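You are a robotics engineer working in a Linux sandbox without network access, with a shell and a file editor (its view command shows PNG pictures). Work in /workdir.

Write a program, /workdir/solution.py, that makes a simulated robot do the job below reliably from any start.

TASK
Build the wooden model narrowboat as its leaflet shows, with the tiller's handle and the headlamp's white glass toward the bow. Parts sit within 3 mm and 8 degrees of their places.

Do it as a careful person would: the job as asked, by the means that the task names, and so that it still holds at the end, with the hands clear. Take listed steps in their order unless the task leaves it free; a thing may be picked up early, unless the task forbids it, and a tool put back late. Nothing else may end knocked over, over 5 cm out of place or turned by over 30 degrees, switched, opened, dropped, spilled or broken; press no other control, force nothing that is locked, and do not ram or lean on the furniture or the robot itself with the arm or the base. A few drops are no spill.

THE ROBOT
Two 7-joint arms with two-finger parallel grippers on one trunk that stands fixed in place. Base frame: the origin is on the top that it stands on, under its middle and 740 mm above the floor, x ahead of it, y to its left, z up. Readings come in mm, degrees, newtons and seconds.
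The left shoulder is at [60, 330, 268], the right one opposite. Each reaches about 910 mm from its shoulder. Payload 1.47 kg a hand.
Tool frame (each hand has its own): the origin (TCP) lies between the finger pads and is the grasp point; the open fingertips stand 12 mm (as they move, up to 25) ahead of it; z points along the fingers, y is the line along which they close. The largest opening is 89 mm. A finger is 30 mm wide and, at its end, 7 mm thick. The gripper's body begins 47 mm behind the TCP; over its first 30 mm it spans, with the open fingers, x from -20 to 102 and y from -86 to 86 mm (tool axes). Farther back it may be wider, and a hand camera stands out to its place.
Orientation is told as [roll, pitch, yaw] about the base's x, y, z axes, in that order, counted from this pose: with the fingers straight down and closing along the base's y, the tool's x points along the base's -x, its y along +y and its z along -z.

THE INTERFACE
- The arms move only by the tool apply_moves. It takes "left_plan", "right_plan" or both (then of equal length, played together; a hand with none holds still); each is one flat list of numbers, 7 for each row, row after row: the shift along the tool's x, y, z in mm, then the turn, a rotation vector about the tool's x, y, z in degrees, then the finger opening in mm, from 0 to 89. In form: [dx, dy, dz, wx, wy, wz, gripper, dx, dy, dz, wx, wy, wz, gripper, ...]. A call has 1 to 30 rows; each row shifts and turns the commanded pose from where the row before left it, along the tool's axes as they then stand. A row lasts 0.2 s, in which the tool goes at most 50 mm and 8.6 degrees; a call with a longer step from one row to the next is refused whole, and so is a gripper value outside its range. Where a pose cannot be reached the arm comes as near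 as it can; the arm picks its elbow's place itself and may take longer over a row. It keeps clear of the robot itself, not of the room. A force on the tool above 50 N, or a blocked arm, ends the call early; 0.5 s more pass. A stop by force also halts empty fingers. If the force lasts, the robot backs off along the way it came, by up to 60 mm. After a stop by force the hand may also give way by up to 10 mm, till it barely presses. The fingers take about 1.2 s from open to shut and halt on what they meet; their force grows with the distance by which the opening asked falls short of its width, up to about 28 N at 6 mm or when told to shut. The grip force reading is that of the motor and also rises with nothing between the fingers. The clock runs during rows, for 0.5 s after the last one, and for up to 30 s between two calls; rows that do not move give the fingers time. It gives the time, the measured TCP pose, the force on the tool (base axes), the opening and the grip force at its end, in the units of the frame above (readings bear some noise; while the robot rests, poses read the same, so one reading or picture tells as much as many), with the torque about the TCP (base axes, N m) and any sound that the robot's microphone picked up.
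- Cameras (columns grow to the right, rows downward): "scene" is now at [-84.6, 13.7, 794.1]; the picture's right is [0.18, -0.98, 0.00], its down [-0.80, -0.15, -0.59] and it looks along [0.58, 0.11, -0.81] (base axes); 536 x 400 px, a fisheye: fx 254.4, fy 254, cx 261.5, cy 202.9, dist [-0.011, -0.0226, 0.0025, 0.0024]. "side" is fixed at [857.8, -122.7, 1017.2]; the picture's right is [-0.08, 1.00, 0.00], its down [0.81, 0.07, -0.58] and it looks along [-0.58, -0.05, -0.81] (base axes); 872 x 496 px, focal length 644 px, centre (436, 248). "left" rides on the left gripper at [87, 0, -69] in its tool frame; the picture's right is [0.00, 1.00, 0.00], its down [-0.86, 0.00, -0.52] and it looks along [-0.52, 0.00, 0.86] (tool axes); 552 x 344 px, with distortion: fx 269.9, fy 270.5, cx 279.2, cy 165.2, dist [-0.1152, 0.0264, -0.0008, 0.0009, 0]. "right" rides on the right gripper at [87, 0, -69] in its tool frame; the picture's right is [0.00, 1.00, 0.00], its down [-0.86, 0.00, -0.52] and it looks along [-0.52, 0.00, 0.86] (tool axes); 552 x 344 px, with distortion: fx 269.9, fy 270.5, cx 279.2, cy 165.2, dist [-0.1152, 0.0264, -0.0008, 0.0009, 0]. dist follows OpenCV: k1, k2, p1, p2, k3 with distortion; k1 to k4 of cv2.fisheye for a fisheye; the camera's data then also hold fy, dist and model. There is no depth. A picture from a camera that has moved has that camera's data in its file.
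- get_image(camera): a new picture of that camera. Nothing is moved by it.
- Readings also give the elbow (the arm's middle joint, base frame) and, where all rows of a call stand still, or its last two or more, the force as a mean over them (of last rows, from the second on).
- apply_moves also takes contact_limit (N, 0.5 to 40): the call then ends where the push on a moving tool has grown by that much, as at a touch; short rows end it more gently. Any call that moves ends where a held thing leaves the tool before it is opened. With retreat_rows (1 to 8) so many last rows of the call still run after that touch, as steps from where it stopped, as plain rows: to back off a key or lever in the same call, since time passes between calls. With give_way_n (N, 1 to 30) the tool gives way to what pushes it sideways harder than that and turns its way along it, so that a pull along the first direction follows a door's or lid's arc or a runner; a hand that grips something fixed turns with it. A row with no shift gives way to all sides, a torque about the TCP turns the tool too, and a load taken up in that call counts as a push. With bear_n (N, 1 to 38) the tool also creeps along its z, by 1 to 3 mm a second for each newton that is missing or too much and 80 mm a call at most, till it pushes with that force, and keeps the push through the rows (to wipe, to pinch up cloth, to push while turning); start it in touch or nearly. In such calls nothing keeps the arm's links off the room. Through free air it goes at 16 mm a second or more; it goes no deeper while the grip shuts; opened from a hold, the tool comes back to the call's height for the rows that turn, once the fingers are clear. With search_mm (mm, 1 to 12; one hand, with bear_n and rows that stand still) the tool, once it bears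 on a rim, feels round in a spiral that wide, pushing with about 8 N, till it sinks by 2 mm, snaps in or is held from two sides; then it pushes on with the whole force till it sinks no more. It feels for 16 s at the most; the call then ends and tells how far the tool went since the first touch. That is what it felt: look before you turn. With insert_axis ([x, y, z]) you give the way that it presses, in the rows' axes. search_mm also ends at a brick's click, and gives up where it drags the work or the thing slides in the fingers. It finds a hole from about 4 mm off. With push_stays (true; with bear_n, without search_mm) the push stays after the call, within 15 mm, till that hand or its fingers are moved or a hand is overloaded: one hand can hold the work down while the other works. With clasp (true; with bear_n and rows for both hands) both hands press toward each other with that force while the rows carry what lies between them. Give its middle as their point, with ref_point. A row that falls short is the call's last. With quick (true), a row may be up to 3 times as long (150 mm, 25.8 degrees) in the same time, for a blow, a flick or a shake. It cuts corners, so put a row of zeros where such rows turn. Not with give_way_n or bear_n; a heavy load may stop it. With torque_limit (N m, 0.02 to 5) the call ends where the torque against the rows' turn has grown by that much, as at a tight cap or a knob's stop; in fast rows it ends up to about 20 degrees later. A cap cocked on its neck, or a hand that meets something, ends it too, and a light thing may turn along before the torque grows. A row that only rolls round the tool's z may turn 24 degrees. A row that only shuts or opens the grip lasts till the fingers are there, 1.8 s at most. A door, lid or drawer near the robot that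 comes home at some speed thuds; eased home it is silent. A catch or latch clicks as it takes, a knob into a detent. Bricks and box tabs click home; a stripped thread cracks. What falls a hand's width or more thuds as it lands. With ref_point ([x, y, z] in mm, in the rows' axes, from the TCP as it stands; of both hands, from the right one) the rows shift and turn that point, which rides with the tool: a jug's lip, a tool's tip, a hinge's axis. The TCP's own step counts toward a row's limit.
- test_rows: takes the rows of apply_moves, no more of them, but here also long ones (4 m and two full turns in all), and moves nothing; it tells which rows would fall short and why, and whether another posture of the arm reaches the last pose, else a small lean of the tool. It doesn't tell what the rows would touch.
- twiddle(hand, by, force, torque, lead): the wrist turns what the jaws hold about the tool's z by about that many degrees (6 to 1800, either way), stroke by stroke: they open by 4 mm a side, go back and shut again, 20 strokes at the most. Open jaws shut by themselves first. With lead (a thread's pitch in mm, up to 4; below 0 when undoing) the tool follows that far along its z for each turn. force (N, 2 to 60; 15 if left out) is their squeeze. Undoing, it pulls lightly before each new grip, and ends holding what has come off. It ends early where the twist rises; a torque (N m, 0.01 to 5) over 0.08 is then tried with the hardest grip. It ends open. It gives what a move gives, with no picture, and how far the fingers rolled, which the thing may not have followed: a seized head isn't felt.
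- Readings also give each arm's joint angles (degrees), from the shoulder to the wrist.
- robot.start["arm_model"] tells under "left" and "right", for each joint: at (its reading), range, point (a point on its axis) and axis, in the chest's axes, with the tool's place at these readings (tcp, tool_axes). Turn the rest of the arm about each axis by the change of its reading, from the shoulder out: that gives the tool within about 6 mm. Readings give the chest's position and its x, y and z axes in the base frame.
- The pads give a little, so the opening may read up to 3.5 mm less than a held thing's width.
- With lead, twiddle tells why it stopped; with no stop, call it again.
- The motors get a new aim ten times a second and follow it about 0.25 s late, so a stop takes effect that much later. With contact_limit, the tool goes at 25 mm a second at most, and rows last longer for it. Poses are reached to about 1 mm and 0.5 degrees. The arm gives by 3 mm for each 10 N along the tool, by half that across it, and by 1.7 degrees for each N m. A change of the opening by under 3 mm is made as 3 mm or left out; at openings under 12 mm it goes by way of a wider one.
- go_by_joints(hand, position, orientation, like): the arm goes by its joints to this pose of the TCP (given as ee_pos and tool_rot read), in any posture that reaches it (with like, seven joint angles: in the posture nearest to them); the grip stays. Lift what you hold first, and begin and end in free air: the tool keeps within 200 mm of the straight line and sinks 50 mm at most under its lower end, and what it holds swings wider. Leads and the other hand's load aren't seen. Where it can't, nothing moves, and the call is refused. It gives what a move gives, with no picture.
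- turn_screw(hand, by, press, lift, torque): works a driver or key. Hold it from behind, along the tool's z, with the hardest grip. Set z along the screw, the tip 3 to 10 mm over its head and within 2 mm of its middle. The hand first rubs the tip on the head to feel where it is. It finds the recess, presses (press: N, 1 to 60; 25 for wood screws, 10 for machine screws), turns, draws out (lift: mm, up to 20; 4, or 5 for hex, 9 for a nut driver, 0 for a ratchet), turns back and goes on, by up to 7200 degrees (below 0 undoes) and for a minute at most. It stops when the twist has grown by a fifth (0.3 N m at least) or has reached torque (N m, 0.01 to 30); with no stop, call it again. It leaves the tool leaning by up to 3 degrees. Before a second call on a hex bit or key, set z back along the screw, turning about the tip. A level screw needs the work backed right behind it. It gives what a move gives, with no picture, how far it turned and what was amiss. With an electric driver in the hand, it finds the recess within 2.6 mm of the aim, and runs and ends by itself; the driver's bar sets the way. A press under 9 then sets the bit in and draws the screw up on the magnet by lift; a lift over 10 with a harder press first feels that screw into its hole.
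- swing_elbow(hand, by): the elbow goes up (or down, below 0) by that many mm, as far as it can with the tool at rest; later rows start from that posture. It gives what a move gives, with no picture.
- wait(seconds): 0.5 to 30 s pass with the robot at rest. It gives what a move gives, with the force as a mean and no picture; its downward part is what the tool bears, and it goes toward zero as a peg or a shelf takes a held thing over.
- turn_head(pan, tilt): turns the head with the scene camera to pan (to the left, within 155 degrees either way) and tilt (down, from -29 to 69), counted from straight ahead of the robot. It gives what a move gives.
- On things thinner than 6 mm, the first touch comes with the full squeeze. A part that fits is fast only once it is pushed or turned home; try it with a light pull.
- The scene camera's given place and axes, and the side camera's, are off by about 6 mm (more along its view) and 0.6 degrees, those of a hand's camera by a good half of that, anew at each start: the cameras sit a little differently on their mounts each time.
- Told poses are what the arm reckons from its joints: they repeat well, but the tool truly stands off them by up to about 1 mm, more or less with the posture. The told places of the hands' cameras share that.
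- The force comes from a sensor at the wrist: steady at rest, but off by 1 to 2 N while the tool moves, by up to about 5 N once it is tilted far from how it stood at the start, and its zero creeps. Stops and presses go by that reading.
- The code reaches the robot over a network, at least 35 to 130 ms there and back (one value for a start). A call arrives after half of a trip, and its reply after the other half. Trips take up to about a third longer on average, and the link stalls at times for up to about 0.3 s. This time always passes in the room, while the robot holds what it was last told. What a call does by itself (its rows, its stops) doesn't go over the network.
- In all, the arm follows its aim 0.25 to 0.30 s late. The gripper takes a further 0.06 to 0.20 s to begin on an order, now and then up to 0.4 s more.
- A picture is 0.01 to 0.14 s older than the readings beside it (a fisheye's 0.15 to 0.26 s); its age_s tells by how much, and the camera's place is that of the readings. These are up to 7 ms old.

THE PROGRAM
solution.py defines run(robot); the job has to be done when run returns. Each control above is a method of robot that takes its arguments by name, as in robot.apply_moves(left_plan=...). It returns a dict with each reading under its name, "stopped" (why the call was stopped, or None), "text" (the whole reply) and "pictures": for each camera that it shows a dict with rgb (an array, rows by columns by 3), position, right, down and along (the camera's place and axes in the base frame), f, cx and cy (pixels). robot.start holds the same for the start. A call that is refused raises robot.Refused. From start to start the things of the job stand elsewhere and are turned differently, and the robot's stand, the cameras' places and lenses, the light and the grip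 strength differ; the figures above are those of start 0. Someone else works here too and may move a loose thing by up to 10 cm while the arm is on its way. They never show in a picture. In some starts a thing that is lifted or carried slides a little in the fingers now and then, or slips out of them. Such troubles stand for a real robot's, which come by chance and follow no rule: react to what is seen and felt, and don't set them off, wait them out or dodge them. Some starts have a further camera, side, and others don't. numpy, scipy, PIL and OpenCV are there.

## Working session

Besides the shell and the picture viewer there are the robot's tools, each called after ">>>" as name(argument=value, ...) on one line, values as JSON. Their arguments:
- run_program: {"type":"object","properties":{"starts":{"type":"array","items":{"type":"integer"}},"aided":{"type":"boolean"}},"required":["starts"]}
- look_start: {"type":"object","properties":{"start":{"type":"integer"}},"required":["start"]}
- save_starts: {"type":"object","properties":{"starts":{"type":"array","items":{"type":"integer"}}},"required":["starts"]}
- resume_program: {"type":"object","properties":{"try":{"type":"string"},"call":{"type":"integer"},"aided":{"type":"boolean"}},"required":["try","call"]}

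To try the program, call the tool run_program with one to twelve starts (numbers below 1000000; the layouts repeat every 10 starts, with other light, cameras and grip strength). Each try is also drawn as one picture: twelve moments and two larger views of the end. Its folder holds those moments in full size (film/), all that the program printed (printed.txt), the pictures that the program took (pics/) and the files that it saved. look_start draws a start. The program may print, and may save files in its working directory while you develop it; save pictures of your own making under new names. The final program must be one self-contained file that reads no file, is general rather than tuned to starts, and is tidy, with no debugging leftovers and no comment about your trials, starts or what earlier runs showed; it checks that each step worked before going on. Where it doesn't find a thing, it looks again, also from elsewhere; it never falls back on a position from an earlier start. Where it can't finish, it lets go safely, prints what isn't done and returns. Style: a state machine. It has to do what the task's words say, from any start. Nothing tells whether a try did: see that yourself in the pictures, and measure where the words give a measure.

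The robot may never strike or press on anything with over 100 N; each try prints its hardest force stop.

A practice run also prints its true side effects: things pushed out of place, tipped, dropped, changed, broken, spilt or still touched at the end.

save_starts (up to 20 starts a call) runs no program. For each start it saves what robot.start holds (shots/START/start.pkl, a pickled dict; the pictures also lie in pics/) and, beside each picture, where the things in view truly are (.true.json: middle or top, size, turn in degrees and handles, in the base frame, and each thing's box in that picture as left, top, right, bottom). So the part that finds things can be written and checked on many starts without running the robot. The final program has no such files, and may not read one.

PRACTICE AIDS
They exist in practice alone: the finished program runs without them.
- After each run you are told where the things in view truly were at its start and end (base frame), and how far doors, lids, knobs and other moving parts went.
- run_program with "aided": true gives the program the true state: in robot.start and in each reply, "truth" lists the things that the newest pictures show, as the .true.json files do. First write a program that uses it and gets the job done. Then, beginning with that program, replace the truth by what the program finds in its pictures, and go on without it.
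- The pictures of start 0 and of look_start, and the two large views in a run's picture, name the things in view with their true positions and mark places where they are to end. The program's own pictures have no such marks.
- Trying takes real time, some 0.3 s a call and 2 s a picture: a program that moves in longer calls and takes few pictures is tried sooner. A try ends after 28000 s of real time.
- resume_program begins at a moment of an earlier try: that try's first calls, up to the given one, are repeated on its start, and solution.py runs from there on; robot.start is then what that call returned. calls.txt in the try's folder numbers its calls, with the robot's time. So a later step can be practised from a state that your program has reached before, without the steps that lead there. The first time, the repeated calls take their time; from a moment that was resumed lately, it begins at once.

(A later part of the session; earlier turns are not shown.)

```bash
cd /workdir && cat src/g_grasp.py
```

```text
# ---------------------------------------------------------------- planning how to move a part

PAD_SETBACK = 1.4  # the pads end this far behind the fingertips
STAND_OFF, LIFT, HOVER = 55.0, 45.0, 14.0
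REGRASP = 15.0  # the cost of taking a part once more
SLACK = 4.0  # room between each finger and a part that is let go


@dataclasses.dataclass(eq=False)
class Hold:
    """A way to hold a part."""
    flaw: float
    pinch: Pinch  # None for pressing on it with shut fingers
    tool: np.ndarray  # the tool's pose in the part's frame


@dataclasses.dataclass(eq=False)
class Stop:
    """One end of a plan: where the part is, and how the arm works there."""
    cost: float
    pose: np.ndarray
    opening: float
    way: np.ndarray  # the direction in which the open fingers get clear of the part
    posture: np.ndarray = None


@dataclasses.dataclass(eq=False)
class Plan:
    """How one arm takes a part and where it sets it down."""
    cost: float
    arm: Arm
    hold: Hold
    take: Stop
    leave: Stop
    inserted: bool  # whether the part goes into its seat, and not only to a handier place

    def tool(self, stop):
        return stop.pose @ self.hold.tool


def finger_places(pinch, axes, floors):
    """Yields how poorly and where the tool, turned to `axes` in the part's frame, can grip a pinch.

    After the best place come others, to either side of it and less deep, for where room is short.
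    `floors` lists the planes, as upward direction and level, that the fingertips have to stay above.
    """
    least, most = np.array(pinch.least, float), np.array(pinch.most, float)
    middle, sides = (least + most) / 2, most - least > 1
    patch = np.stack(np.meshgrid(*map(np.linspace, least, most, np.where(sides, 27 // sides.sum() ** 2 + 2, 1))), -1)
    patch = (patch.reshape(-1, 3) - middle) @ axes
    tips = np.mgrid[-16:16.1:1, 0:1, -14:22:0.5].reshape(3, -1).T
    behind = tips[:, None, 2] - PAD_SETBACK - patch[:, 2]
    inside = np.minimum(PAD_HALF_WIDTH - abs(tips[:, None, 0] - patch[:, 0]), np.minimum(behind, PAD_LENGTH - behind))
    covered = np.clip(inside / 3, 0, 1).mean(1)
    span = covered ** (1 / sides.sum()) * np.linalg.norm(most - least)
    half = np.array([PAD_HALF_WIDTH, pinch.width / 2 + 7, 0])
    heights = np.array([(middle + tips @ axes.T) @ up - abs(up @ axes) @ half - level for up, level in floors])
    flaws = 160 / (span + 1e-6) + 10 * (1 - covered) + 0.4 * (np.clip(4.5 - heights, 0, None) ** 2).sum(0)
    flaws[(heights.min(0) < 1) | (span < 3)] = np.inf
    flaws += 0.1 * abs(tips[:, 0]) + 0.05 * tips[:, 2]
    aside, _, deeper = (tips - tips[flaws.argmin()]).T
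    for penalty, allowed in ((0, True), (14, aside >= 5), (14, aside <= -5), (14, deeper <= -10)):
        costs = np.where(allowed, flaws + penalty, np.inf)
        if costs.min() < flaws.min() + 30:
            yield costs.min(), frame(middle + axes @ (tips[costs.argmin()] - Z * tip_reach(pinch.width)), axes)


def floor_under(kind, pose):
    """The plane that a part rests on, in its own frame: upward direction and level."""
    sunk = pose[2, 2] > 0.99 and pose[2, 3] > BOARD_HEIGHT - 3
    return pose[2, :3], 0.0 if sunk else (kind.shape.corners @ pose[2, :3]).min()


def holds(pinches, floors):
    """Yields the ways to hold a part that goes from one floor to another."""
    (up, _), (later_up, _) = floors
    for pinch in pinches:
        if abs(pinch.axis @ up) < 0.75 and abs(pinch.axis @ later_up) < 0.45:
            for side, lean in itertools.product((1, -1), range(-75, 76, 15)):
                ahead = carry(turn(pinch.axis * lean), unit(pinch.axis * (up @ pinch.axis) - up))
                if ahead @ later_up < 0.03:
                    axes = np.c_[np.cross(side * pinch.axis, ahead), side * pinch.axis, ahead]
                    for flaw, tool in finger_places(pinch, axes, floors + pinch.ledges):
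                        yield Hold(5 * pinch.flaw + flaw, pinch, tool)


def rough_pinches(kind, pose):
    """Pinches from all round, square to its faces or not: good enough to bring a part into the open."""
    shape, up = kind.shape, pose[2, :3]
    half = abs(up) * np.ptp(shape.corners @ up) / 2
    for heading in range(0, 180, 15):
        axis, across = (carry(turn(Z * heading), [X, Y]) @ pose[:3, :3])
        points = shape.skin - shape.centre
        reach = points[abs(points @ across) < PAD_HALF_WIDTH + 2] @ axis
        middle = shape.centre + axis * (reach.min() + reach.max()) / 2
        if np.ptp(reach) < WIDEST - 10:
            yield Pinch(axis, np.ptp(reach), middle - half, middle + half, 8, rough=True)


def unhandiness(tool, aiming=False):
    """A cost for how far a tool leans, and for how flat its camera looks at what it holds or is `aiming` at."""
    elevation = 90 - angle_between(tool[:3, :3] @ CAMERA_PLACE, Z)
    if elevation < 4 and aiming:
        return np.inf
    return (angle_between(tool[:3, 2], -Z) / 17) ** 2 + 0.6 * max(0, 37 - elevation)


def crowding(tools, opening, solids, wanted=6.0):
    """A cost for how little room the hand has in some poses, floors aside; infinite where it would touch."""
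    blades, body = hand_points(round(opening))
    hand, spare, tight = np.vstack([blades, body]), np.repeat([0, 3], [len(blades), len(body)]), []
    for tool in tools:
        points = carry(tool, hand)
        gaps = points[:, 2] - spare
        if gaps.min() < 0.5 or (gaps := clearance(solids, points, 9) - spare).min() < 0.5:
            return np.inf
        tight.append(points[gaps < wanted])
    tight = np.vstack(tight)
    return 1.5 * max(0, wanted - clearance(solids, tight + 3.5 * Z, 9).min()) ** 1.5 if len(tight) else 0.0


def along(tool, way, distances):
    return [frame(way * distance) @ tool for distance in distances]


def cheapest(choices):
    return min(filter(None, choices), key=lambda choice: choice.cost, default=None)


class Site:
    """Poses of a part, all with the same side up, any of which will do as one end of a plan."""

    def __init__(self, shape, poses, judge):
        self.poses, self.stops = poses, {}
        solids = functools.cache(lambda k: moved(shape.solids, poses[k]))
        self.judge = functools.cache(lambda k, hold: judge(poses[k], solids(k), hold))


class Planner:
    """Finds the handiest way to bring a loose part to its seat, or else to where that is possible."""

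    def __init__(self, bench, thing, seat, barred):
        self.bench, self.kind, self.barred = bench, thing.kind, barred
        self.pose = rested(thing.kind, thing.pose)
        self.solids, self.coarse = bench.surroundings(thing), bench.obstacles(thing)
        self.seat = self.target([seat @ spin for spin in self.kind.turns])
        # A square peg also goes in askew, and its part can then be taken again from above.
        self.askew = [self.target([seat @ spin]) for spin in QUARTERS[1:] if self.kind in (TILLER, LAMP)]
        # A bow board that lies flat is stood on its peg, high enough for a level hand, and then taken from above.
        self.podiums = [self.target([bench.hull.pose @ flat(x, 0, heading, level + 9) for heading in range(0, 360, 15)])
                        for x, level in ((145, DECK), (48, ROOF_TOP))
                        if self.kind is BOW_BOARD and any(part.centre[2] > level for part in bench.built)]
        self.sockets = self.seat, *self.askew
        self.reseating = functools.cache(lambda site: self.best(self.source(site.poses[0]), self.seat, patience=1))
        self.known_holds = {}

    def taking(self, pose, own, hold):
        """The Stop for taking the part, whose solids are `own`, and the tool poses that it needs; or None."""
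        tool, width = pose @ hold.tool, hold.pinch.width
        path = along(tool, -tool[:3, 2], (0, 18, 36, STAND_OFF))
        for spare, penalty in ((7.5, 0), (4, 6)):
            opening = min(width + 2 * spare, WIDEST)
            cost = penalty + crowding(path, opening, self.solids + own, min(spare, 6))
            if cost < np.inf and (cost := cost + crowding(along(tool, Z, (0, 15, 30)), width, self.solids, 4)) < np.inf:
                return Stop(cost, pose, opening, -tool[:3, 2]), [path[-1], tool, raised(tool, LIFT)]
        return None

    def leaving(self, pose, own, hold):
        """The same for setting the part down."""
        tool, opening = pose @ hold.tool, hold.pinch.width + 2 * SLACK
        cost = crowding(along(tool, Z, (0, 12, 25)), hold.pinch.width, self.solids)
        for way in (unit(Z - tool[:3, 2]), -tool[:3, 2], Z) if cost < np.inf else ():
            path = along(tool, way, (0, 10, 22, 36, STAND_OFF))
            stop = Stop(cost + crowding(path, opening, self.solids + own, 3.5), pose, opening, way)
            if stop.cost < np.inf:
                return stop, [raised(tool, LIFT), tool, path[-1]]
        return None

    def alike(self, pose):
        """The pose, and the others that an upright round part cannot be told from."""
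        upright = self.kind.folds == ROUND and abs(pose[2, 2]) > 0.9999
        return [pose @ spin for spin in self.kind.turns] if upright else [pose]

    def source(self, pose, rough=False):
        return Site(self.kind.shape, [pose] if rough else self.alike(pose), self.taking)

    def target(self, poses):
        return Site(self.kind.shape, poses, self.leaving)

    def stops(self, arm, site, hold, most, postures):
        """Yields stops at up to so many poses of a site, the likeliest first, in up to so many postures each."""
        tools, tries = np.array(site.poses) @ hold.tool, most + 8
        for k in np.argsort(arm.strains(tools)) if len(tools) > 2 else range(len(tools)):
            barred = any(who is arm and max(gap_between(tools[k], other)) < 8 for who, other in self.barred)
            if most and tries and not barred and site.judge(k, hold):
                stop, path = site.judge(k, hold)
                found = arm.postures(path, self.coarse, stop.opening)[:postures]
                most, tries = most - bool(found), tries - 1
                for cost, posture in found:
                    yield dataclasses.replace(stop, cost=stop.cost + 0.25 * cost, posture=posture)

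    def options(self, source, target, pinches):
        """The holds for going from one site to another, each with its least cost, cheapest first."""
        start, end = source.poses[0], target.poses[0]
        floors = floor_under(self.kind, start), floor_under(self.kind, end)
        headroom = round(min(floors[0][1] + start[2, 3], 20))  # beside a narrow support, the fingers can go lower
        key = tuple(pinches), headroom, tuple(np.hstack([*floors[0], *floors[1]]).round(2))
        if key not in self.known_holds:
            self.known_holds[key] = list(holds(pinches, floors))
            if headroom > 8 and start[2, 2] < 0.99:
                self.known_holds[key] += holds(pinches, ((floors[0][0], floors[0][1] - headroom), floors[1]))
        options = [(hold.flaw + unhandiness(start @ hold.tool) + unhandiness(end @ hold.tool, target in self.sockets), hold)
                   for hold in self.known_holds[key]]
        return sorted((option for option in options if option[0] < np.inf), key=lambda option: option[0])

    def best(self, source, target, pinches=None, patience=4):
        """The best plan from one site to another, or None."""
        plans = []
        for least, hold in self.options(source, target, pinches or self.kind.pinches):
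            if len(plans) >= patience or any(plan.cost < least + 10 for plan in plans):
                break
            for arm in self.bench.arms:
                key = arm, hold
                for site in source, target:
                    if key not in site.stops and all(end.stops.get(key, True) for end in (source, target)):
                        site.stops[key] = cheapest(self.stops(arm, site, hold, 2, 1))
                take, leave = source.stops.get(key), target.stops.get(key)
                if take and leave:
                    cost = least + take.cost + leave.cost + 2 * (arm is not self.bench.active)
                    plans.append(Plan(cost, arm, hold, take, leave, target in self.sockets))
        return cheapest(plans)

    def onto_boat(self, pose, patience):
        """The best plan from a pose to the seat, or failing that to where it is upright on the boat; or None."""
        source = self.source(pose)
        plan = self.best(source, self.seat, patience=patience)
        if plan or pose[2, 2] > 0.99:
            return plan
        return cheapest(dataclasses.replace(plan, cost=plan.cost + REGRASP + self.reseating(site).cost)
                        for site in self.askew + self.podiums
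                        if self.reseating(site) and (plan := self.best(source, site, patience=patience)))

    def clearings(self):
        """Open places on the table, the roomiest and handiest first."""
        right, left = self.bench.span
        spots = np.mgrid[120:481:15, max(right + 30, -420):min(left - 15, 420):15, 8:9].reshape(3, -1).T
        room = np.minimum(clearance(self.coarse + TRUNK, spots, 150, -np.inf),
                          clearance(self.bench.background(), spots + 70 * Z, 150, -np.inf))
        columns = np.min([np.linalg.norm(spots - arm.column[0], axis=1) for arm in self.bench.arms], axis=0)
        distance = np.linalg.norm(spots - self.pose[:3, 3], axis=1)
        worth = np.minimum(room, 110) + 0.4 * np.minimum(columns, 290) - 0.03 * distance
        worth[room < min(self.kind.shape.radius + 14, 60)] = -np.inf
        for _ in range(4):
            if worth.max() > -np.inf:
                spot = spots[worth.argmax()]
                yield spot * [1, 1, 0]
                worth[np.linalg.norm(spots - spot, axis=1) < 110] = -np.inf

    def has_room(self, pose):
        points = carry(pose, self.kind.shape.edge[::3])
        right, left = self.bench.span
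        return (clearance(self.coarse + TRUNK, points, 15, -np.inf).min() > 10
                and right - 30 < points[:, 1].min() and points[:, 1].max() < left + 30)

    def shifts(self):
        """Yields ways to put the part down elsewhere: its site now, the pinches, and its pose as let go and after."""
        kind, sides = self.kind, [Thing(self.kind, rest).pose for rest in self.kind.stands]
        tilts = [min(angle_between(carry(spin, side[2, :3]), self.pose[2, :3]) for spin in kind.turns)
                 for side in sides]
        same = kind.grounded(self.pose) if min(tilts) < 1 else sides[np.argmin(tilts)]
        source = self.source(self.pose)
        yield source, kind.pinches, same, same
        yield from ((source, kind.pinches, side, side) for side, tilt in zip(sides, tilts) if tilt > min(tilts))
        for topple in kind.topples:
            yield source, topple.pinches, *(Thing(kind, kind.lying(down)).pose for down in (topple.before, topple.after))
        yield self.source(self.pose, rough=True), tuple(rough_pinches(kind, self.pose)), same, same

    def detour(self):
        """A plan that brings the part to where it can be seated from.

        Failing that, one that leaves it more upright, or at least in the open and turned another way.
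        """
        plans, spots, random = [], list(self.clearings()), self.bench.active.random
        for source, pinches, *sides in self.shifts():
            before, after = (frame(-carry(side, self.kind.shape.centre) * [1, 1, 0]) @ side for side in sides)

            def plan_to(places, patience=4):
                return places and self.best(source, self.target([place @ before for place in places]), pinches, patience)

            for spot in spots:
                places = [flat(*spot[:2], heading) for heading in random.permutation(range(0, 360, 30))]
                places = [place for place in places if self.has_room(place @ after)]
                if not (plan := plan_to(places[:2], 1) or plan_to(places, 1)):
                    continue
                plans.append(dataclasses.replace(plan, cost=plan.cost + random.uniform(1000, 1040) - 300 * after[2, 2]))
                sequels = [sequel.cost if (sequel := self.onto_boat(place @ after, 1)) else np.inf for place in places]
                handy = ([*itertools.compress(places, np.less(sequels, min(sequels) + more))] for more in (12, 60))
                if plan := next(filter(None, map(plan_to, handy)), None):
                    plans.append(dataclasses.replace(plan, cost=plan.cost + REGRASP + min(sequels)))
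                    break
            if any(plan.cost < 190 for plan in plans):
                break
        return cheapest(plans)

    def drag(self):
        """A plan to draw a part that cannot be gripped toward the open, under the shut fingertips; or None."""
        shape, length = self.kind.shape, 24 if self.kind.folds == ROUND else 40  # a round part soon rolls out
        skin, centre = carry(self.pose, shape.skin), carry(self.pose, shape.centre)
        top = skin[np.argmax(skin[:, 2] - 0.35 * np.linalg.norm((skin - centre)[:, :2], axis=1))]

        def openness(shift):
            gaps = clearance(self.solids, skin + np.linspace(0 * Z, shift, 5)[:, None], 40, -np.inf)
            return gaps[-1].mean() - 100 * (gaps.min() < min(gaps[0].min(), 1.5) - 1)

        shifts = [carry(turn(Z * heading), X * length) for heading in range(0, 360, 20)]
        for shift, lean in itertools.product(sorted(shifts, key=openness)[:-4:-1], (0, 15, -15, 30, -30, 45)):
            def judge(pose, _, hold):
                path = along(pose @ hold.tool, shift, (0, 0.5, 1))
                path = [raised(path[0], STAND_OFF), *path, raised(path[-1], STAND_OFF)]
                cost = crowding(path, 0, self.solids, 4)
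                return (Stop(cost, pose, 0, Z), path) if cost < np.inf else None

            site, plans = Site(shape, [self.pose], judge), []
            for arm, heading in itertools.product(self.bench.arms, range(0, 360, 30)):
                tip = flat(*top[:2], heading, top[2]) @ tool_pose((0, 0, 0), (0, lean, 0))
                tool = tip @ frame((np.sign(lean) * PAD_HALF_WIDTH, 0, -tip_reach(0)))
                hold = Hold(0, None, inverse(self.pose) @ tool)
                plans += [Plan(stop.cost, arm, hold, stop, dataclasses.replace(stop, pose=frame(shift) @ self.pose), False)
                          for stop in self.stops(arm, site, hold, 1, 1)]
            if plans:
                return cheapest(plans)
        return None

    def shorten(self, plan):
        """Chooses the plan's ends so that the part is carried a short way. Returns whether there is a way."""
        arm, hold = plan.arm, plan.hold
        sites = (self.source(plan.take.pose, hold.pinch.rough),
                 self.target([plan.leave.pose @ spin for spin in self.kind.turns[:ROUND if plan.inserted else 1]]))
        ends = [[stop, *self.stops(arm, site, hold, 10, 3)] for stop, site in zip((plan.take, plan.leave), sites)]

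        def effort(pair):
            return pair[0].cost + pair[1].cost + 0.1 * Router.SWEEP @ abs(pair[0].posture - pair[1].posture)

        plan.take, plan.leave = min(itertools.product(*ends), key=effort)
        lifted = arm.chain.solve(raised(plan.tool(plan.take), LIFT), plan.take.posture, rounds=8)[0][0]
        hand = hand_outline(hold.pinch.width, carry(inverse(hold.tool), self.kind.shape.edge[::4]))
        return Router(arm, lifted, plan.leave.posture, self.coarse, hand).route(200) is not None

    def plan(self):
        with self.bench.planning():
            for _ in range(4):
                plan = self.onto_boat(self.pose, 4)
                if not plan or plan.cost > 130:
                    plan = cheapest([plan, self.detour()])
                if not plan:
                    return self.drag()
                if self.shorten(plan):
                    return plan
                self.barred.append((plan.arm, plan.tool(plan.leave)))
                for site in *self.sockets, *self.podiums:
                    site.stops.clear()
        return None
```

```bash
cd /workdir && cat src/h_job.py
```

```text
# ---------------------------------------------------------------- the job

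ATTEMPTS = 10  # times that a part is gone for
INSERTIONS = 3  # tries for each time that it is taken
SEARCHES = 5  # of the whole table, for a part that is needed and missing
EARLY_SURVEYS = 4  # by one arm or the other, before work begins with a later part still missing
MISHAPS = 50  # setbacks in all
REVIEWS = 3


class State(enum.Enum):
    (START, SURVEY, TAKE_STOCK, CHOOSE, SEARCH, PLAN, APPROACH, DRAG, GRASP, CARRY, ALIGN, INSERT, SET_DOWN, RELEASE,
     CHECK, RECOVER, REVIEW, FINISH, DONE) = range(19)


def same_spin(kind, pose, like):
    """The pose, with a round part's turn about its own axis taken from another pose."""
    if kind.folds != ROUND:
        return pose
    return frame(pose[:3, 3], (swing(like[:3, 2], pose[:3, 2]) @ like)[:3, :3])


def squared(held, pinch):
    """A part's pose in the tool frame once the pads have shut on it."""
    middle, axis = np.add(pinch.least, pinch.most) / 2, held[:3, :3] @ pinch.axis
    return nudge(held, np.r_[-Y * carry(held, middle), rotvec_of(swing(axis, Y * np.sign(axis[1])))], middle)


def fit_held(kind, view, held, pulls):
    """A held part's pose in the tool frame, and whether it has slid from `held`.

    One picture tells only how far it has moved across the line of sight. The rest follows from the `pulls`:
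    the directions, in the tool frame, in which its weight has drawn it.
    """
    shape, centre = kind.shape, carry(held, kind.shape.centre)
    across = unit(np.cross(Y, centre - CAMERA_PLACE))
    belief = (stiffness((1.5, 1, 1.5), (0.5, 0.8, 0.5), view.tool[:3, :3])
              + depth_belief(view, carry(view.tool, centre), 0.08))

    def fitted(slide):
        pose = refine(shape, view.tool @ frame(slide) @ held, [view], belief, (), (3, 2, 1.5, 1.5)).pose
        return merit_of(shape, pose, [view], ()) - 0.01 * np.linalg.norm(slide), inverse(view.tool) @ pose

    pulls = [pull * [1, 0, 1] for pull in pulls if abs(pull @ across) > 0.25]
    slides = [0 * Z] + [pull * length for pull in pulls for length in (3, 6, 9, 12)]
    merit, pose = max(map(fitted, slides), key=lambda pair: pair[0])
    seen = (carry(pose, shape.centre) - centre) @ across
    pull = max(pulls, key=lambda pull: pull @ across * seen, default=0 * Z)
    slid = abs(seen) > 1.1 and pull @ across * seen > 0
    pose = fitted(pull * seen / (pull @ across) if slid else 0 * Z)[1]
    LOG("held", merit, carry(pose, shape.centre) - centre, rotvec_of(pose @ inverse(held)), "slid" * int(slid))
    SHOW("held", view, [(shape, view.tool @ pose)])
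    return same_spin(kind, pose, held), slid


class Job:
    """The state machine. Each state is a method that returns the next state."""

    def __init__(self, robot):
        self.robot, self.bench = robot, Bench(robot)
        self.step = self.thing = self.course = None
        self.taken = self.held = None  # the held part's pose in the tool frame: since it last slid, and as last seen
        self.leads = []  # places at which to look for what is lost
        self.boat_lost = False
        self.views, self.barred = [], []
        self.attempts = collections.Counter()
        self.surveys = self.searches = self.insertions = self.returns = self.mishaps = self.reviews = 0

    @property
    def kind(self):
        return STEPS[self.step][0]

    @property
    def arm(self):
        return self.bench.active

    def run(self, state=State.START):
        while state is not State.DONE:
            state = self.advance(state)

    def advance(self, state):
        try:
            return getattr(self, state.name.lower())()
        except (Trouble, self.robot.Refused) as trouble:
            print(f"Setback in {state.name}: {trouble}")
            LOG("TROUBLE", trouble)
            self.mishaps += 1
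            if self.mishaps > MISHAPS:
                return State.FINISH
            return State.SURVEY if state in (State.START, State.SURVEY) else State.RECOVER

    def move(self, goal, pace=25.0, **options):
        stopped = self.arm.slide(goal, pace, **options)
        if stopped:
            raise Trouble(f"a move of the {self.arm.hand} hand ended early: {stopped}")

    # -- finding

    def start(self):
        for arm in self.bench.arms:
            x, y, z = arm.pose[:3, 3]
            arm.slide(frame((min(x, 360), y, max(z, 330)), arm.pose[:3, :3]))
        return State.SURVEY

    def survey(self):
        """The arms look the table over in turn, till each has measured its camera against the hull."""
        bench, arm = self.bench, self.bench.arms[self.surveys % 2]
        if len(bench.calibrated) == 2:
            return State.TAKE_STOCK
        if self.surveys >= 8:
            return State.FINISH
        self.surveys += 1
        self.views = self.views[-8:] + bench.survey(arm, (self.surveys - 1) // 2)
        bench.find_fixtures([HULL], self.views)
        if HULL in bench.fixtures and arm not in bench.calibrated:
            bench.calibrate(arm)
            LOG("calibrated", arm.hand, bench.cameras[arm].offset, bench.hull.pose)
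        return State.SURVEY

    def take_stock(self):
        self.bench.take_stock(self.views)
        LOG("stock", len(self.bench.things()), "missing", self.bench.missing())
        return State.CHOOSE

    def open_steps(self):
        """The steps that are left and whose seat is there."""
        seated = self.bench.seated
        return [step for step, (_, _, level) in enumerate(STEPS)
                if step not in seated and self.attempts[step] < ATTEMPTS
                and all(earlier in seated for earlier in range(step) if STEPS[earlier][2] < level)]

    def choose(self):
        if not self.open_steps():
            return State.REVIEW
        self.step = self.open_steps()[0]
        things = [thing for thing in self.bench.loose if thing.kind is self.kind]
        if self.boat_lost or self.bench.missing():
            needed = self.boat_lost or not things
            if self.leads or (self.searches < SEARCHES if needed else self.surveys < EARLY_SURVEYS):
                return State.SEARCH
        if self.boat_lost:
            return State.FINISH
        if not things:
            self.attempts[self.step], self.searches = ATTEMPTS, 0
            return State.CHOOSE
        self.searches = 0
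        self.thing = self.thing if self.thing in things else things[0]
        if self.accept():
            return State.CHOOSE
        self.attempts[self.step] += 1
        return State.PLAN

    def search(self):
        """Looks for what is lost: first where it was last known, then all over."""
        bench = self.bench
        if self.leads:
            spot = self.leads.pop() * [1, 1, 0]
            views = list(bench.circle(spot, 300, 2))
            bench.confirm(views, spot)
        else:
            views = [view for arm in (self.arm, self.arm.mate) for view in bench.survey(arm, self.surveys // 2)]
            self.searches, self.surveys = self.searches + 1, self.surveys + 2
            if self.searches == 3:
                bench.loose = []
        self.boat_lost = self.boat_lost and not bench.find_boat(views)
        bench.take_stock(views)
        LOG("stock", [thing for thing in bench.loose if thing.kind is self.kind], "missing", bench.missing())
        return State.CHOOSE

    def drop_record(self):
        self.bench.loose = [thing for thing in self.bench.loose if thing is not self.thing]

    def forget(self):
        """Takes the part as lost, near where it was last known."""
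        self.drop_record()
        self.leads = self.leads[:self.boat_lost] + [self.thing.centre]

    def note(self, pose):
        """Takes the part as lying loose in that pose."""
        self.drop_record()
        self.thing = Thing(self.kind, pose)
        self.bench.loose.append(self.thing)

    def accept(self):
        """Takes the step as done if its part is in its seat."""
        if not self.bench.in_seat(self.step, self.thing.pose):
            return False
        self.drop_record()
        self.bench.seated.add(self.step)
        self.bench.place_boat(self.bench.hull.pose)
        self.thing, self.barred = None, []
        return True

    # -- taking

    def plan(self):
        self.course = Planner(self.bench, self.thing, self.bench.seat(self.step), self.barred).plan()
        if self.course is None:
            self.barred = []
            raise Trouble(f"there is no way to take the {self.kind.name}")
        LOG("plan", self.thing, self.course.arm.hand, self.course.cost, "seat" if self.course.inserted else "detour", self.course.hold.pinch.width if self.course.hold.pinch else "DRAG", angle_between(self.course.tool(self.course.take)[:3, 2], -Z), angle_between(self.course.tool(self.course.leave)[:3, 2], -Z))
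        return State.APPROACH

    def approach(self):
        take, arm = self.course.take, self.course.arm
        self.bench.use(arm)
        arm.set_grip(take.opening)
        if arm.travel(frame(take.way * STAND_OFF) @ self.course.tool(take), take.posture, self.bench.obstacles()):
            return State.GRASP if self.course.hold.pinch else State.DRAG
        self.barred.append((arm, self.course.tool(take)))
        return State.CHOOSE

    def drag(self):
        arm, tool = self.arm, self.course.tool(self.course.take)
        self.barred.append((arm, tool))
        self.move(raised(tool, 12), 5, contact_limit=6)
        if arm.slide(raised(tool, -8), 1.5, contact_limit=3):
            arm.slide(raised(arm.aim, -1.5))
            arm.slide(self.course.leave.pose @ inverse(self.course.take.pose) @ arm.aim, 3, contact_limit=12)
        self.move(raised(arm.pose, STAND_OFF), 8)
        self.forget()
        return State.CHOOSE

    def sight(self, pose):
        """Takes a picture and returns the loose part's pose near the given one, or None if it is not there."""
        kind, screens, first = self.kind, solids_of(self.bench.things(self.thing)), not self.views
        self.views.append(self.bench.snap(self.arm))
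        belief = stiffness((4, 4, 0.6), (1.5, 1.5, 6) if kind.small else (0.4, 0.4, 3))
        reaches, fits = (12, 7, 4.5, 3, 2, 1.5, 1.5)[kind.small if first else 3:], []
        for spin, handicap in [(np.eye(4), 0)] + [(spin, 0.08) for spin in kind.lookalikes if first and not kind.small]:
            fit = refine(kind.shape, self.course.take.pose @ spin, self.views, belief, screens, reaches,
                         start=pose @ spin)
            fits.append((merit_of(kind.shape, fit.pose, self.views[-1:], screens) - handicap, fit.pose))
        merit, fitted = max(fits, key=lambda pair: pair[0])
        LOG("sight", *[pair[0] for pair in fits], carry(fitted, kind.shape.centre), difference(kind, fitted, pose))
        SHOW("sight", self.views[-1], [(kind.shape, fitted)], screens)
        return same_spin(kind, fitted, pose) if merit > (0.45 if first else 0.15) else None

    def grasp(self):
        arm, take, hold, kind = self.arm, self.course.take, self.course.hold, self.kind
        self.views = []
        pose = self.sight(take.pose)
        if pose is None:
            self.forget()
            return State.CHOOSE
        apart, askew = difference(kind, pose, take.pose)
        if apart > 6 or askew > 12:
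            self.note(pose)
            return State.CHOOSE
        tool = frame(carry(pose, hold.tool[:3, 3]), (rested(kind, pose) @ hold.tool)[:3, :3])
        self.barred.append((arm, self.course.tool(take)))  # till it has worked
        self.move(frame(take.way * 35) @ tool, 5, contact_limit=8)
        if arm.slide(tool, 5, contact_limit=5):
            LOG("touched", gap_between(arm.pose, tool))
            if gap_between(arm.pose, tool)[0] > 3.5:
                raise Trouble(f"the fingers met something at the {kind.name}")
            arm.slide(frame(take.way) @ arm.pose)
        last = self.sight(pose)
        if last is None or difference(kind, last, pose)[0] > 3.5:
            raise Trouble(f"the {kind.name} is not seen between the fingers")
        arm.set_grip(0)
        LOG("shut", arm.opening, hold.pinch.width, arm.reading("contact_force"))
        if not (arm.opening > 4 if hold.pinch.rough else -3.5 < arm.opening - hold.pinch.width < 2.5):
            raise Trouble(f"the fingers did not shut squarely on the {kind.name}")
        self.barred.pop()
        held = inverse(self.views[-1].tool) @ last
        self.taken = self.held = held if hold.pinch.rough else squared(held, hold.pinch)
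        self.drop_record()
        self.insertions = self.returns = 0
        arm.load = carry(self.held, kind.shape.edge[::4])
        self.move(raised(arm.aim, LIFT), CARRYING_PACE)
        return State.CARRY

    # -- placing

    @property
    def destination(self):
        """Where the held part goes; after a setback, that is where it came from."""
        return self.course.take if self.returns else self.course.leave

    def carry(self):
        tool = self.course.tool(self.destination)
        if not self.arm.travel(raised(tool, LIFT), self.destination.posture, self.bench.obstacles()):
            self.barred.append((self.arm, tool))
            raise Trouble(f"there is no way to carry the {self.kind.name}")
        return State.ALIGN if self.course.inserted and not self.returns else State.SET_DOWN

    def watch(self):
        """Takes a picture and fits how the part sits in the fingers."""
        view = self.bench.snap(self.arm)
        if self.arm.opening < 4:
            raise Trouble(f"the {self.kind.name} is no longer in the fingers")
        pulls = -self.course.tool(self.course.take)[2, :3], -view.tool[2, :3]
        self.held, slid = fit_held(self.kind, view, self.taken, pulls if angle_between(*pulls) > 20 else pulls[1:])
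        self.taken = self.held if slid else self.taken
        view.fingers += moved(self.kind.shape.solids, view.tool @ self.held)
        self.views.append(view)

    def track_boat(self):
        if not self.bench.track_boat(self.views, STEPS[self.step][2]):
            self.boat_lost, self.leads = True, [self.bench.hull.centre]
            raise Trouble("the boat is not where it was")

    def seat(self):
        """The held part's seat, turned as the part is."""
        part = self.arm.pose @ self.held
        seat = min(self.bench.seat(self.step) @ QUARTERS, key=lambda seat: gap_between(seat, part)[1])
        return same_spin(self.kind, seat, part)

    def home(self, height=0.0):
        """The tool's pose with the held part so high over its seat; till it is low, it shuns its neighbour."""
        shun = self.bench.hull.pose[:3, 0] * AWAY_FROM_NEIGHBOUR.get(self.kind, 0) * (3.0 if height >= HOVER else 0.2)
        return frame(shun + Z * height) @ self.seat() @ inverse(self.held)

    def offset(self):
        """Where the held part is from its seat, in the seat's axes."""
        return (inverse(self.bench.seat(self.step)) @ self.arm.pose @ self.held)[:3, 3]

    def align(self):
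        self.views, above = [], self.arm.aim
        for side in () if self.kind.small else (-1, 1):
            asides = (raised(above, 5) @ frame(Y * side * distance) for distance in (65, 45))
            aside = next((pose for pose in asides if self.arm.can_slide(pose, self.bench.obstacles())), None)
            if aside is not None:
                self.move(aside, CARRYING_PACE)
                self.watch()
        if not self.views:
            self.watch()
        self.track_boat()
        self.move(self.home(LIFT), CARRYING_PACE)
        self.move(self.home(HOVER), 5, contact_limit=8)
        self.watch()
        self.track_boat()
        return State.INSERT

    def looks_home(self):
        """Whether the held part, which sinks no further, is seen in line with its seat: it may have slid unseen."""
        self.views, centre = [], self.kind.shape.centre
        self.watch()
        self.track_boat()
        part = self.arm.pose @ self.held
        sight = unit(carry(part, centre) - self.views[0].pose[:3, 3])
        sunk = frame(-sight * self.offset()[2] / min(sight[2], -0.3)) @ part
        apart, askew = gap_between(sunk, self.seat(), centre)
        LOG("looks home", self.offset(), apart, askew)
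        if apart > 1.8 or askew > 5:
            return False
        self.held = inverse(self.arm.pose) @ sunk
        return True

    def insert(self):
        arm = self.arm
        self.insertions += 1
        self.move(self.home(11), 2)
        arm.settle(self.home(11))
        free = arm.force
        LOG("after settle", self.offset(), gap_between(self.home(), arm.pose)[1])
        arm.slide(self.home(-4), 1.5, contact_limit=9)
        LOG("descended", self.offset(), arm.force - free)
        for searched in (False, True):
            if 0.5 < self.offset()[2] < 7.3:
                arm.slide(raised(arm.aim, -self.offset()[2] - 6), 1.5, contact_limit=14)
                LOG("pushed", self.offset(), arm.force - free)
            if self.offset()[2] > 3 and not searched:
                down = (arm.pose[:3, :3].T @ -Z).tolist()
                arm.play([[0, 0, 0, 0, 0, 0, arm.grip]] * 3, bear_n=10, search_mm=2.5 + self.insertions,
                         insert_axis=down)
                LOG("searched", self.offset(), arm.force - free)
                arm.relax(free)
            else:
                break
        arm.relax(free)
        if self.offset()[2] < 2.2 or (self.offset()[2] < 5.5 and self.looks_home()):
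            return State.RELEASE
        self.move(raised(arm.pose, HOVER), 4)
        self.move(self.home(LIFT), 8)
        if self.insertions >= INSERTIONS:
            raise Trouble(f"the {self.kind.name} does not go in")
        return State.ALIGN

    def set_down(self):
        self.views = []
        self.watch()
        centre, target, part = self.kind.shape.centre, self.destination.pose, self.arm.pose @ self.held
        part = nudge(part, np.r_[0, 0, 0, rotvec_of(swing(part[:3, :3] @ target[2, :3], Z))], centre)
        tool = frame(carry(target, centre) - carry(part, centre)) @ part @ inverse(self.held)
        if not self.arm.slide(raised(tool, HOVER), 5, contact_limit=6):
            self.arm.slide(raised(tool, -5), 2, contact_limit=3.5)
        return State.RELEASE

    def let_go(self):
        self.arm.set_grip(self.arm.opening + 2 * SLACK)
        self.note(self.arm.pose @ self.held)
        self.held, self.arm.load = None, ()

    def release(self):
        self.let_go()
        self.move(frame(self.destination.way * STAND_OFF) @ self.arm.aim, 8)
        return State.CHECK

    def check(self):
        """Looks at the part that was let go; at one that should be in its seat and seems not to be, from all round."""
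        bench, due = self.bench, self.bench.in_seat(self.step, self.thing.pose, 3)
        steady = due or (not self.returns and np.linalg.norm(off_rest(self.kind, self.thing.pose)) < 9)
        pose = bench.examine(self.thing, [bench.snap(self.arm)] if steady else [], STEPS[self.step][2] if due else None)
        if due and (pose is None or not bench.in_seat(self.step, pose)):
            pose = bench.examine(self.thing, list(bench.circle(self.thing.centre, 200, 3)), STEPS[self.step][2])
        if pose is None:
            self.forget()
        else:
            self.note(pose)
            LOG("check", carry(inverse(bench.seat(self.step)), pose[:3, 3]), difference(self.kind, pose, bench.seat(self.step)))
        return State.CHOOSE

    # -- setbacks and the end

    def recover(self):
        """Gets the hand free and empty after a setback: a held part goes back to where it was taken."""
        arm = self.arm
        if self.held is not None:
            arm.rest(1.5)
            if arm.opening > 4 and self.returns < 2:
                self.returns += 1
                self.arm.slide(raised(arm.pose, max(0, self.clear_height() - arm.pose[2, 3])), 8)
                return State.CARRY
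        self.free_hand()
        if self.thing:
            self.forget()
        return State.CHOOSE

    def clear_height(self):
        """How high the tool is when lifted over the nearer end of the plan."""
        tools = [self.course.tool(stop) for stop in (self.course.take, self.course.leave)]
        return min(tools, key=lambda tool: gap_between(tool, self.arm.pose)[0])[2, 3] + LIFT

    def free_hand(self):
        """Lowers what the hand holds onto whatever is under it, opens, and draws back from anything near."""
        arm = self.arm
        if self.held is not None:
            if arm.opening > 4:
                arm.slide(raised(arm.pose, -carry(arm.pose, arm.load)[:, 2].min() - 3), 5, contact_limit=4)
            self.let_go()
        elif arm.grip == 0:
            arm.set_grip(max(self.course.take.opening, arm.opening + 2 * SLACK))
        if (arm.margins(arm.joints, self.bench.obstacles(), arm.outline)[0, 1:] < (15, 50)).any():
            arm.slide(frame(unit(Z - 2 * arm.pose[:3, 2]) * STAND_OFF) @ arm.pose, 10)

    def review(self):
        """A last look along the boat: a fitting that is no longer in its seat is sought and put back."""
        bench = self.bench
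        self.reviews += 1
        if self.reviews > REVIEWS or not bench.seated:
            return State.FINISH
        for step, thing in bench.astray():
            print(f"The {thing.kind.name} is not in its seat.")
            bench.seated.remove(step)
            self.leads = [thing.centre]
        bench.place_boat(bench.hull.pose)
        return State.CHOOSE if self.open_steps() else State.FINISH

    def finish(self):
        for tidy in self.free_hand, lambda: self.bench.park(self.arm):
            with contextlib.suppress(Trouble, self.robot.Refused):
                tidy()
        undone = [kind.name for step, (kind, _, _) in enumerate(STEPS) if step not in self.bench.seated]
        print("Not done: " + ", ".join(undone) if undone else "The narrowboat is built.")
        return State.DONE


def run(robot):
    Job(robot).run()
```

```bash
cd /workdir && cat dev/hook.py dev/s1.py dev/s2.py dev/d2.py dev/lg2.sh dev/lg3.sh dev/p4.py
```

```text
import pickle,time,traceback,os,types
_T0=time.time(); _N=[0,0]; _J=[None]; _SEEN=set()
def _f(x):
    if isinstance(x,np.ndarray) and x.shape==(4,4): return f"<{' '.join(f'{v:.2f}' for v in x[:3,3])} | {' '.join(f'{v:.2f}' for v in rotvec_of(x))}>"
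    if isinstance(x,np.ndarray): return '['+' '.join(f'{v:.2f}' for v in x.ravel())+']'
    if isinstance(x,(float,np.floating)): return f'{x:.2f}'
    if isinstance(x,(list,tuple)): return '('+' '.join(map(_f,x))+')'
    if isinstance(x,Thing): return f'{x.kind.name}@{_f(x.centre.round(1))}t{angle_between(x.pose[:3,2],Z):.0f}m{x.merit:.2f}'
    if isinstance(x,Kind): return x.name
    return str(x)
def LOG(*a):
    with open('log.txt','a') as f: print(f'{time.time()-_T0:5.0f} c{_N[0]}',*map(_f,a),file=f)
def SHOW(tag,v,items,screens=()):
    s=3; im=cv2.resize(np.clip(v.colours,0,255).astype('u1')[:,:,::-1],None,fx=s,fy=s,interpolation=cv2.INTER_CUBIC)
    for k,(sh,T) in enumerate(items):
        scr=list(screens)+[q for s2,T2 in items[:k] for q in moved(s2.solids,T2)]
        for u in outline(v,sh,T,scr,2)[1]: cv2.circle(im,tuple((((u+.5)*s-.5)*8).astype(int)),7,((0,255,0),(255,0,255),(255,255,0))[k%3],-1,cv2.LINE_AA,3)
    _N[1]+=1; cv2.imwrite(f'o{_N[1]:03d}_{tag}.jpg',im[::-1,::-1]); LOG('  shown',f'o{_N[1]:03d}')
def _truth(T,j):
    for t in T:
        if j.kind.name in t['name'] and j.held is None and _J[1].name=='SEARCH' and str(t['centre']) not in _SEEN:
            _SEEN.add(str(t['centre'])); LOG('  true-lost',t['name'],np.array(t['centre']),'hull',carry(inverse(j.bench.hull.pose),t['centre']),'tilt',t['tilt'],'yaw',t['yaw'])
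        if j.kind.name in t['name'] and j.held is not None:
            P=j.arm.pose@j.held; d=np.array(t['centre'])-carry(P,j.kind.shape.centre)
            if np.linalg.norm(d)<60: LOG('  true-held',d,'tool',d@j.arm.pose[:3,:3],'tilt',t['tilt'],angle_between(P[:3,2],Z),'yaw',t['yaw'],yaw_of(P))
class _Spy:
    def __init__(s,r): s.r=r; s.start=r.start; s.Refused=r.Refused
    def __getattr__(s,n):
        f=getattr(s.r,n)
        def g(**k):
            _N[0]+=1
            try: r=BEFORE(s.r,n,k) or f(**k)
            except s.Refused as e: LOG('  REFUSED',n,str(e)[:300],k.get('hand'),np.array(k.get('like',0)),*[a.joints for a in _J[0].bench.arms]); raise
            r=AFTER(s.r,n,k,r)
            if n=='get_image' and r.get('truth') and _J[0] and _J[0].step is not None: _truth(r['truth'],_J[0])
            if r.get('stopped'): LOG('  stopped',n,r['stopped'])
            if 'search_mm' in k or 'bear_n' in k or 'heard' in r['text'] or 'sound' in r['text'].lower(): LOG('  text',' / '.join(l for l in r['text'].splitlines() if not l.startswith(('left_','right_','chest','head','time')))[:600])
            return r
        return g
_KINDS={k.name:k for k in PARTS+FIXTURES}
class _P(pickle.Pickler):
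    def persistent_id(s,o):
        if isinstance(o,_Spy): return ('robot',)
        if isinstance(o,Kind): return ('kind',o.name)
        if isinstance(o,State): return ('state',o.name)
        if isinstance(o,type) and o.__module__==Kind.__module__: return ('class',o.__name__)
def _load(path,robot):
    class U(pickle.Unpickler):
        def persistent_load(s,p): return robot if p[0]=='robot' else _KINDS[p[1]] if p[0]=='kind' else State[p[1]] if p[0]=='state' else globals()[p[1]]
    return U(open(path,'rb')).load()
RESUME=None
def _mark(job,state):
    LOG('==',state.name, job.kind.name if job.step is not None else '', 't=%.0f'%job.bench.active.readings['time'])
    if state.name in ('CHOOSE','ALIGN','INSERT'):
        v=job.views; job.views=[]; r=job.bench.active.readings; r.pop('pictures',None)
        _P(open(f'ck{_N[0]}.pkl','wb')).dump((job,state,_N[0])); job.views=v
_step0=Job.advance
def _step(self,state):
    _J[0]=self; _J[1:]=[state]; _mark(self,state)
    if STOP(self,state): return State.DONE
    try: return _step0(self,state)
    except Exception: LOG(traceback.format_exc()); print(traceback.format_exc()[-700:]); return State.DONE
Job.advance=_step
def STOP(job,state): return False
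def AFTER(robot,n,k,r): return r
def BEFORE(robot,n,k): return None
def run(robot):
    robot=_Spy(robot)
    if RESUME:
        job,state,_N[0]=_load(RESUME,robot); job.run(state)
    else: Job(robot).run()
def STOP(job,state): return time.time()-_T0>2400
# practice only: lets the held part go while it is lifted or carried, to try the recovery
_R=np.random.default_rng(int(time.time()*1000)%100000); _DROPS=collections.Counter(); _MODE={}
SHARE=0.7
def STOP(job,state): return time.time()-_T0>4800
def BEFORE(robot,n,k):
    j=_J[0]
    if j is None or j.held is None or n not in ('go_by_joints','apply_moves') or _DROPS[j.step]: return None
    st=_J[1].name; key=id(j.course),j.step,j.attempts[j.step]
    if key not in _MODE: _MODE[key]=_R.choice(['lift','first','later','align'],p=[.25,.5,.12,.13]) if _R.random()<SHARE else 'none'
    m=_MODE[key]; arm=j.arm; h=arm.hand; w=min(89,arm.opening+16); rows=np.reshape(k.get(h+'_plan',[]),(-1,7))
    if (m,st) in (('lift','GRASP'),('align','ALIGN')) and len(rows)>2 and rows[0,6]==0 and 'contact_limit' not in k:
        rows=rows.copy(); rows[_R.integers(len(rows)//2,len(rows)):,6]=w; r=robot.apply_moves(**{h+'_plan':rows.ravel().tolist()})
    elif st=='CARRY' and n=='go_by_joints' and (m=='first' or (m=='later' and _R.random()<0.4)):
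        q=arm.joints; d=np.array(k['like'])-q; f=_R.uniform(0.05,0.9); sec=max(abs(d).max()/35,1.2); T,U=arm.chain.forward([q+f*d,q+min(f+0.6/sec,1)*d])[0]
        arm._call(robot.go_by_joints,hand=h,position=T[:3,3].tolist(),orientation=Rotation.from_matrix(T[:3,:3]@FINGERS_DOWN).as_euler('xyz',degrees=True).tolist(),like=(q+f*d).tolist())
        arm.aim=T; rows=np.array(arm.rows_to(U,max(np.linalg.norm((U-T)[:3,3])/2.9,1))); rows[1:,6]=w; rows[-1,6]=w; r=robot.apply_moves(**{h+'_plan':rows.ravel().tolist()}); _N[0]+=1
    else: return None
    _DROPS[j.step]+=1; robot.apply_moves(**{h+'_plan':[0,0,0,0,0,0,w]}); r=dict(robot.apply_moves(**{h+'_plan':[0,0,0,0,0,0,0.]})); _N[0]+=2; P=np.array(r[h+'_ee_pos'])
    LOG('  DROP',j.kind,m,P,'hull',carry(inverse(j.bench.hull.pose),P),r[h+'_opening']); r['stopped']='the held thing left the tool (practice)'
    return r
"""d2.py RUN:CALL ... replans the current step of a checkpoint offline"""
import sys; A=sys.argv[1:]; sys.argv=sys.argv[:1]; __name__='x'
exec(open('/workdir/dev/p1.py').read())
exec(open('/workdir/dev/env3.py').read().split('\n',1)[1])
for a in A:
    run,c,*name=a.split(':'); J=ckat(run,int(c)); B=J.bench; attach(B); B.loose+=[J.thing]*(J.thing is not None and J.thing not in B.loose)
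    step=next(s for s in range(12) if name[0] in STEPS[s][0].name and s not in B.seated) if name else J.open_steps()[0]; th=next(t for t in B.loose if t.kind is STEPS[step][0]); out=[]
    print(a,th.kind.name,th.centre,'hull',carry(inverse(B.hull.pose),th.centre),'axis',th.pose[:3,2]@B.hull.pose[:3,:3])
    for k in range(6):
        r,txt=do(B,th,step); out.append(txt)
        if r in (None,True): break
        th=r
    print('  ','|'.join(out),flush=True)
#!/bin/bash
# short log: plans, troubles, searches, inserts
grep -E "plan |DROP|true-lost|TROUBLE|stock|inspect|searched|pushed|descended|no route|REFUSED|touched|examine .* 3 |slid|== (FINISH|REVIEW)|Traceback|Error" /workdir/runs/$1*/log.txt | grep -v -E "${2:-NOTHING}" | sed 's/^ *//; s/; the commanded pose.*//; s/\(\.[0-9]\)[0-9]\b/\1/g' | cut -c1-${W:-135}
#!/bin/bash
# lg3.sh RUN FROM TO : very short log between two calls
grep -E "plan |DROP|true-lost|TROUBLE|inspect|searched|no route|REFUSED|touched|slid|Traceback|Error|check |${X:-NOTHING}" /workdir/runs/$1*/log.txt | awk -v a=${2:-0} -v b=${3:-99999} '{c=substr($2,2)+0} c>=a&&c<=b' | sed -E 's/^ *[0-9]+ //; s/; the commanded pose.*//; s/([0-9]{2})\.[0-9]+/\1/g; s/(\.[0-9])[0-9]\b/\1/g; s/(model|mushroom|cabin|water|life|the|of|held thing) //g; s/ +/ /g; s/TROUBLE.*practice.*/./; s/stopped in row.*force.*/FORCE/' | grep -v '^c[0-9]* \.$' | awk '{k=$0; sub(/^c[0-9]+ /,"",k); gsub(/[-0-9.]+/,"",k); if (k!=p && k!=pp || k!=ppp) print; ppp=pp; pp=p; p=k}' | cut -c1-${W:-110}
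"""offline chains from each rest: p4.py LAYOUT KINDS [x,y]"""
import sys; A=sys.argv[1:]; sys.argv=sys.argv[:1]; __name__='x'
exec(open('/workdir/dev/p1.py').read())
for st in map(int,A[0].split(',')):
  for step,(kind,x,z) in enumerate(STEPS):
    if kind.name[:3] not in A[1].split(',') or (step==7): continue
    for i,rest in enumerate(kind.stands):
        if os.environ.get('REST') and str(i) not in os.environ['REST']: continue
        rng=np.random.default_rng(st+i); B=world(10+st,rng); attach(B); out=[]
        for s in range(step+1): B.loose.remove(t0:=next(t for t in B.loose if t.kind is STEPS[s][0]))
        B.seated=set(range(step)); B.place_boat(B.hull.pose)
        for _ in range(300):
            xy=np.array([*map(float,A[2].split(','))]) if len(A)>2 else t0.centre[:2]+rng.normal(0,20+_,2)
            P=flat(*xy,rng.uniform(0,360))@frame(-carry(rest,kind.shape.centre)*[1,1,0])@rest
            if clearance(B.obstacles()+TRUNK,carry(P,kind.shape.edge),table=-np.inf).min()>8: break
        th=Thing(kind,P); B.loose.append(th)
        for k in range(7):
            r,txt=do(B,th,step); out.append(txt)
            if r in (None,True): break
            th=r
        print(st,'|'.join(out),flush=True)
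```

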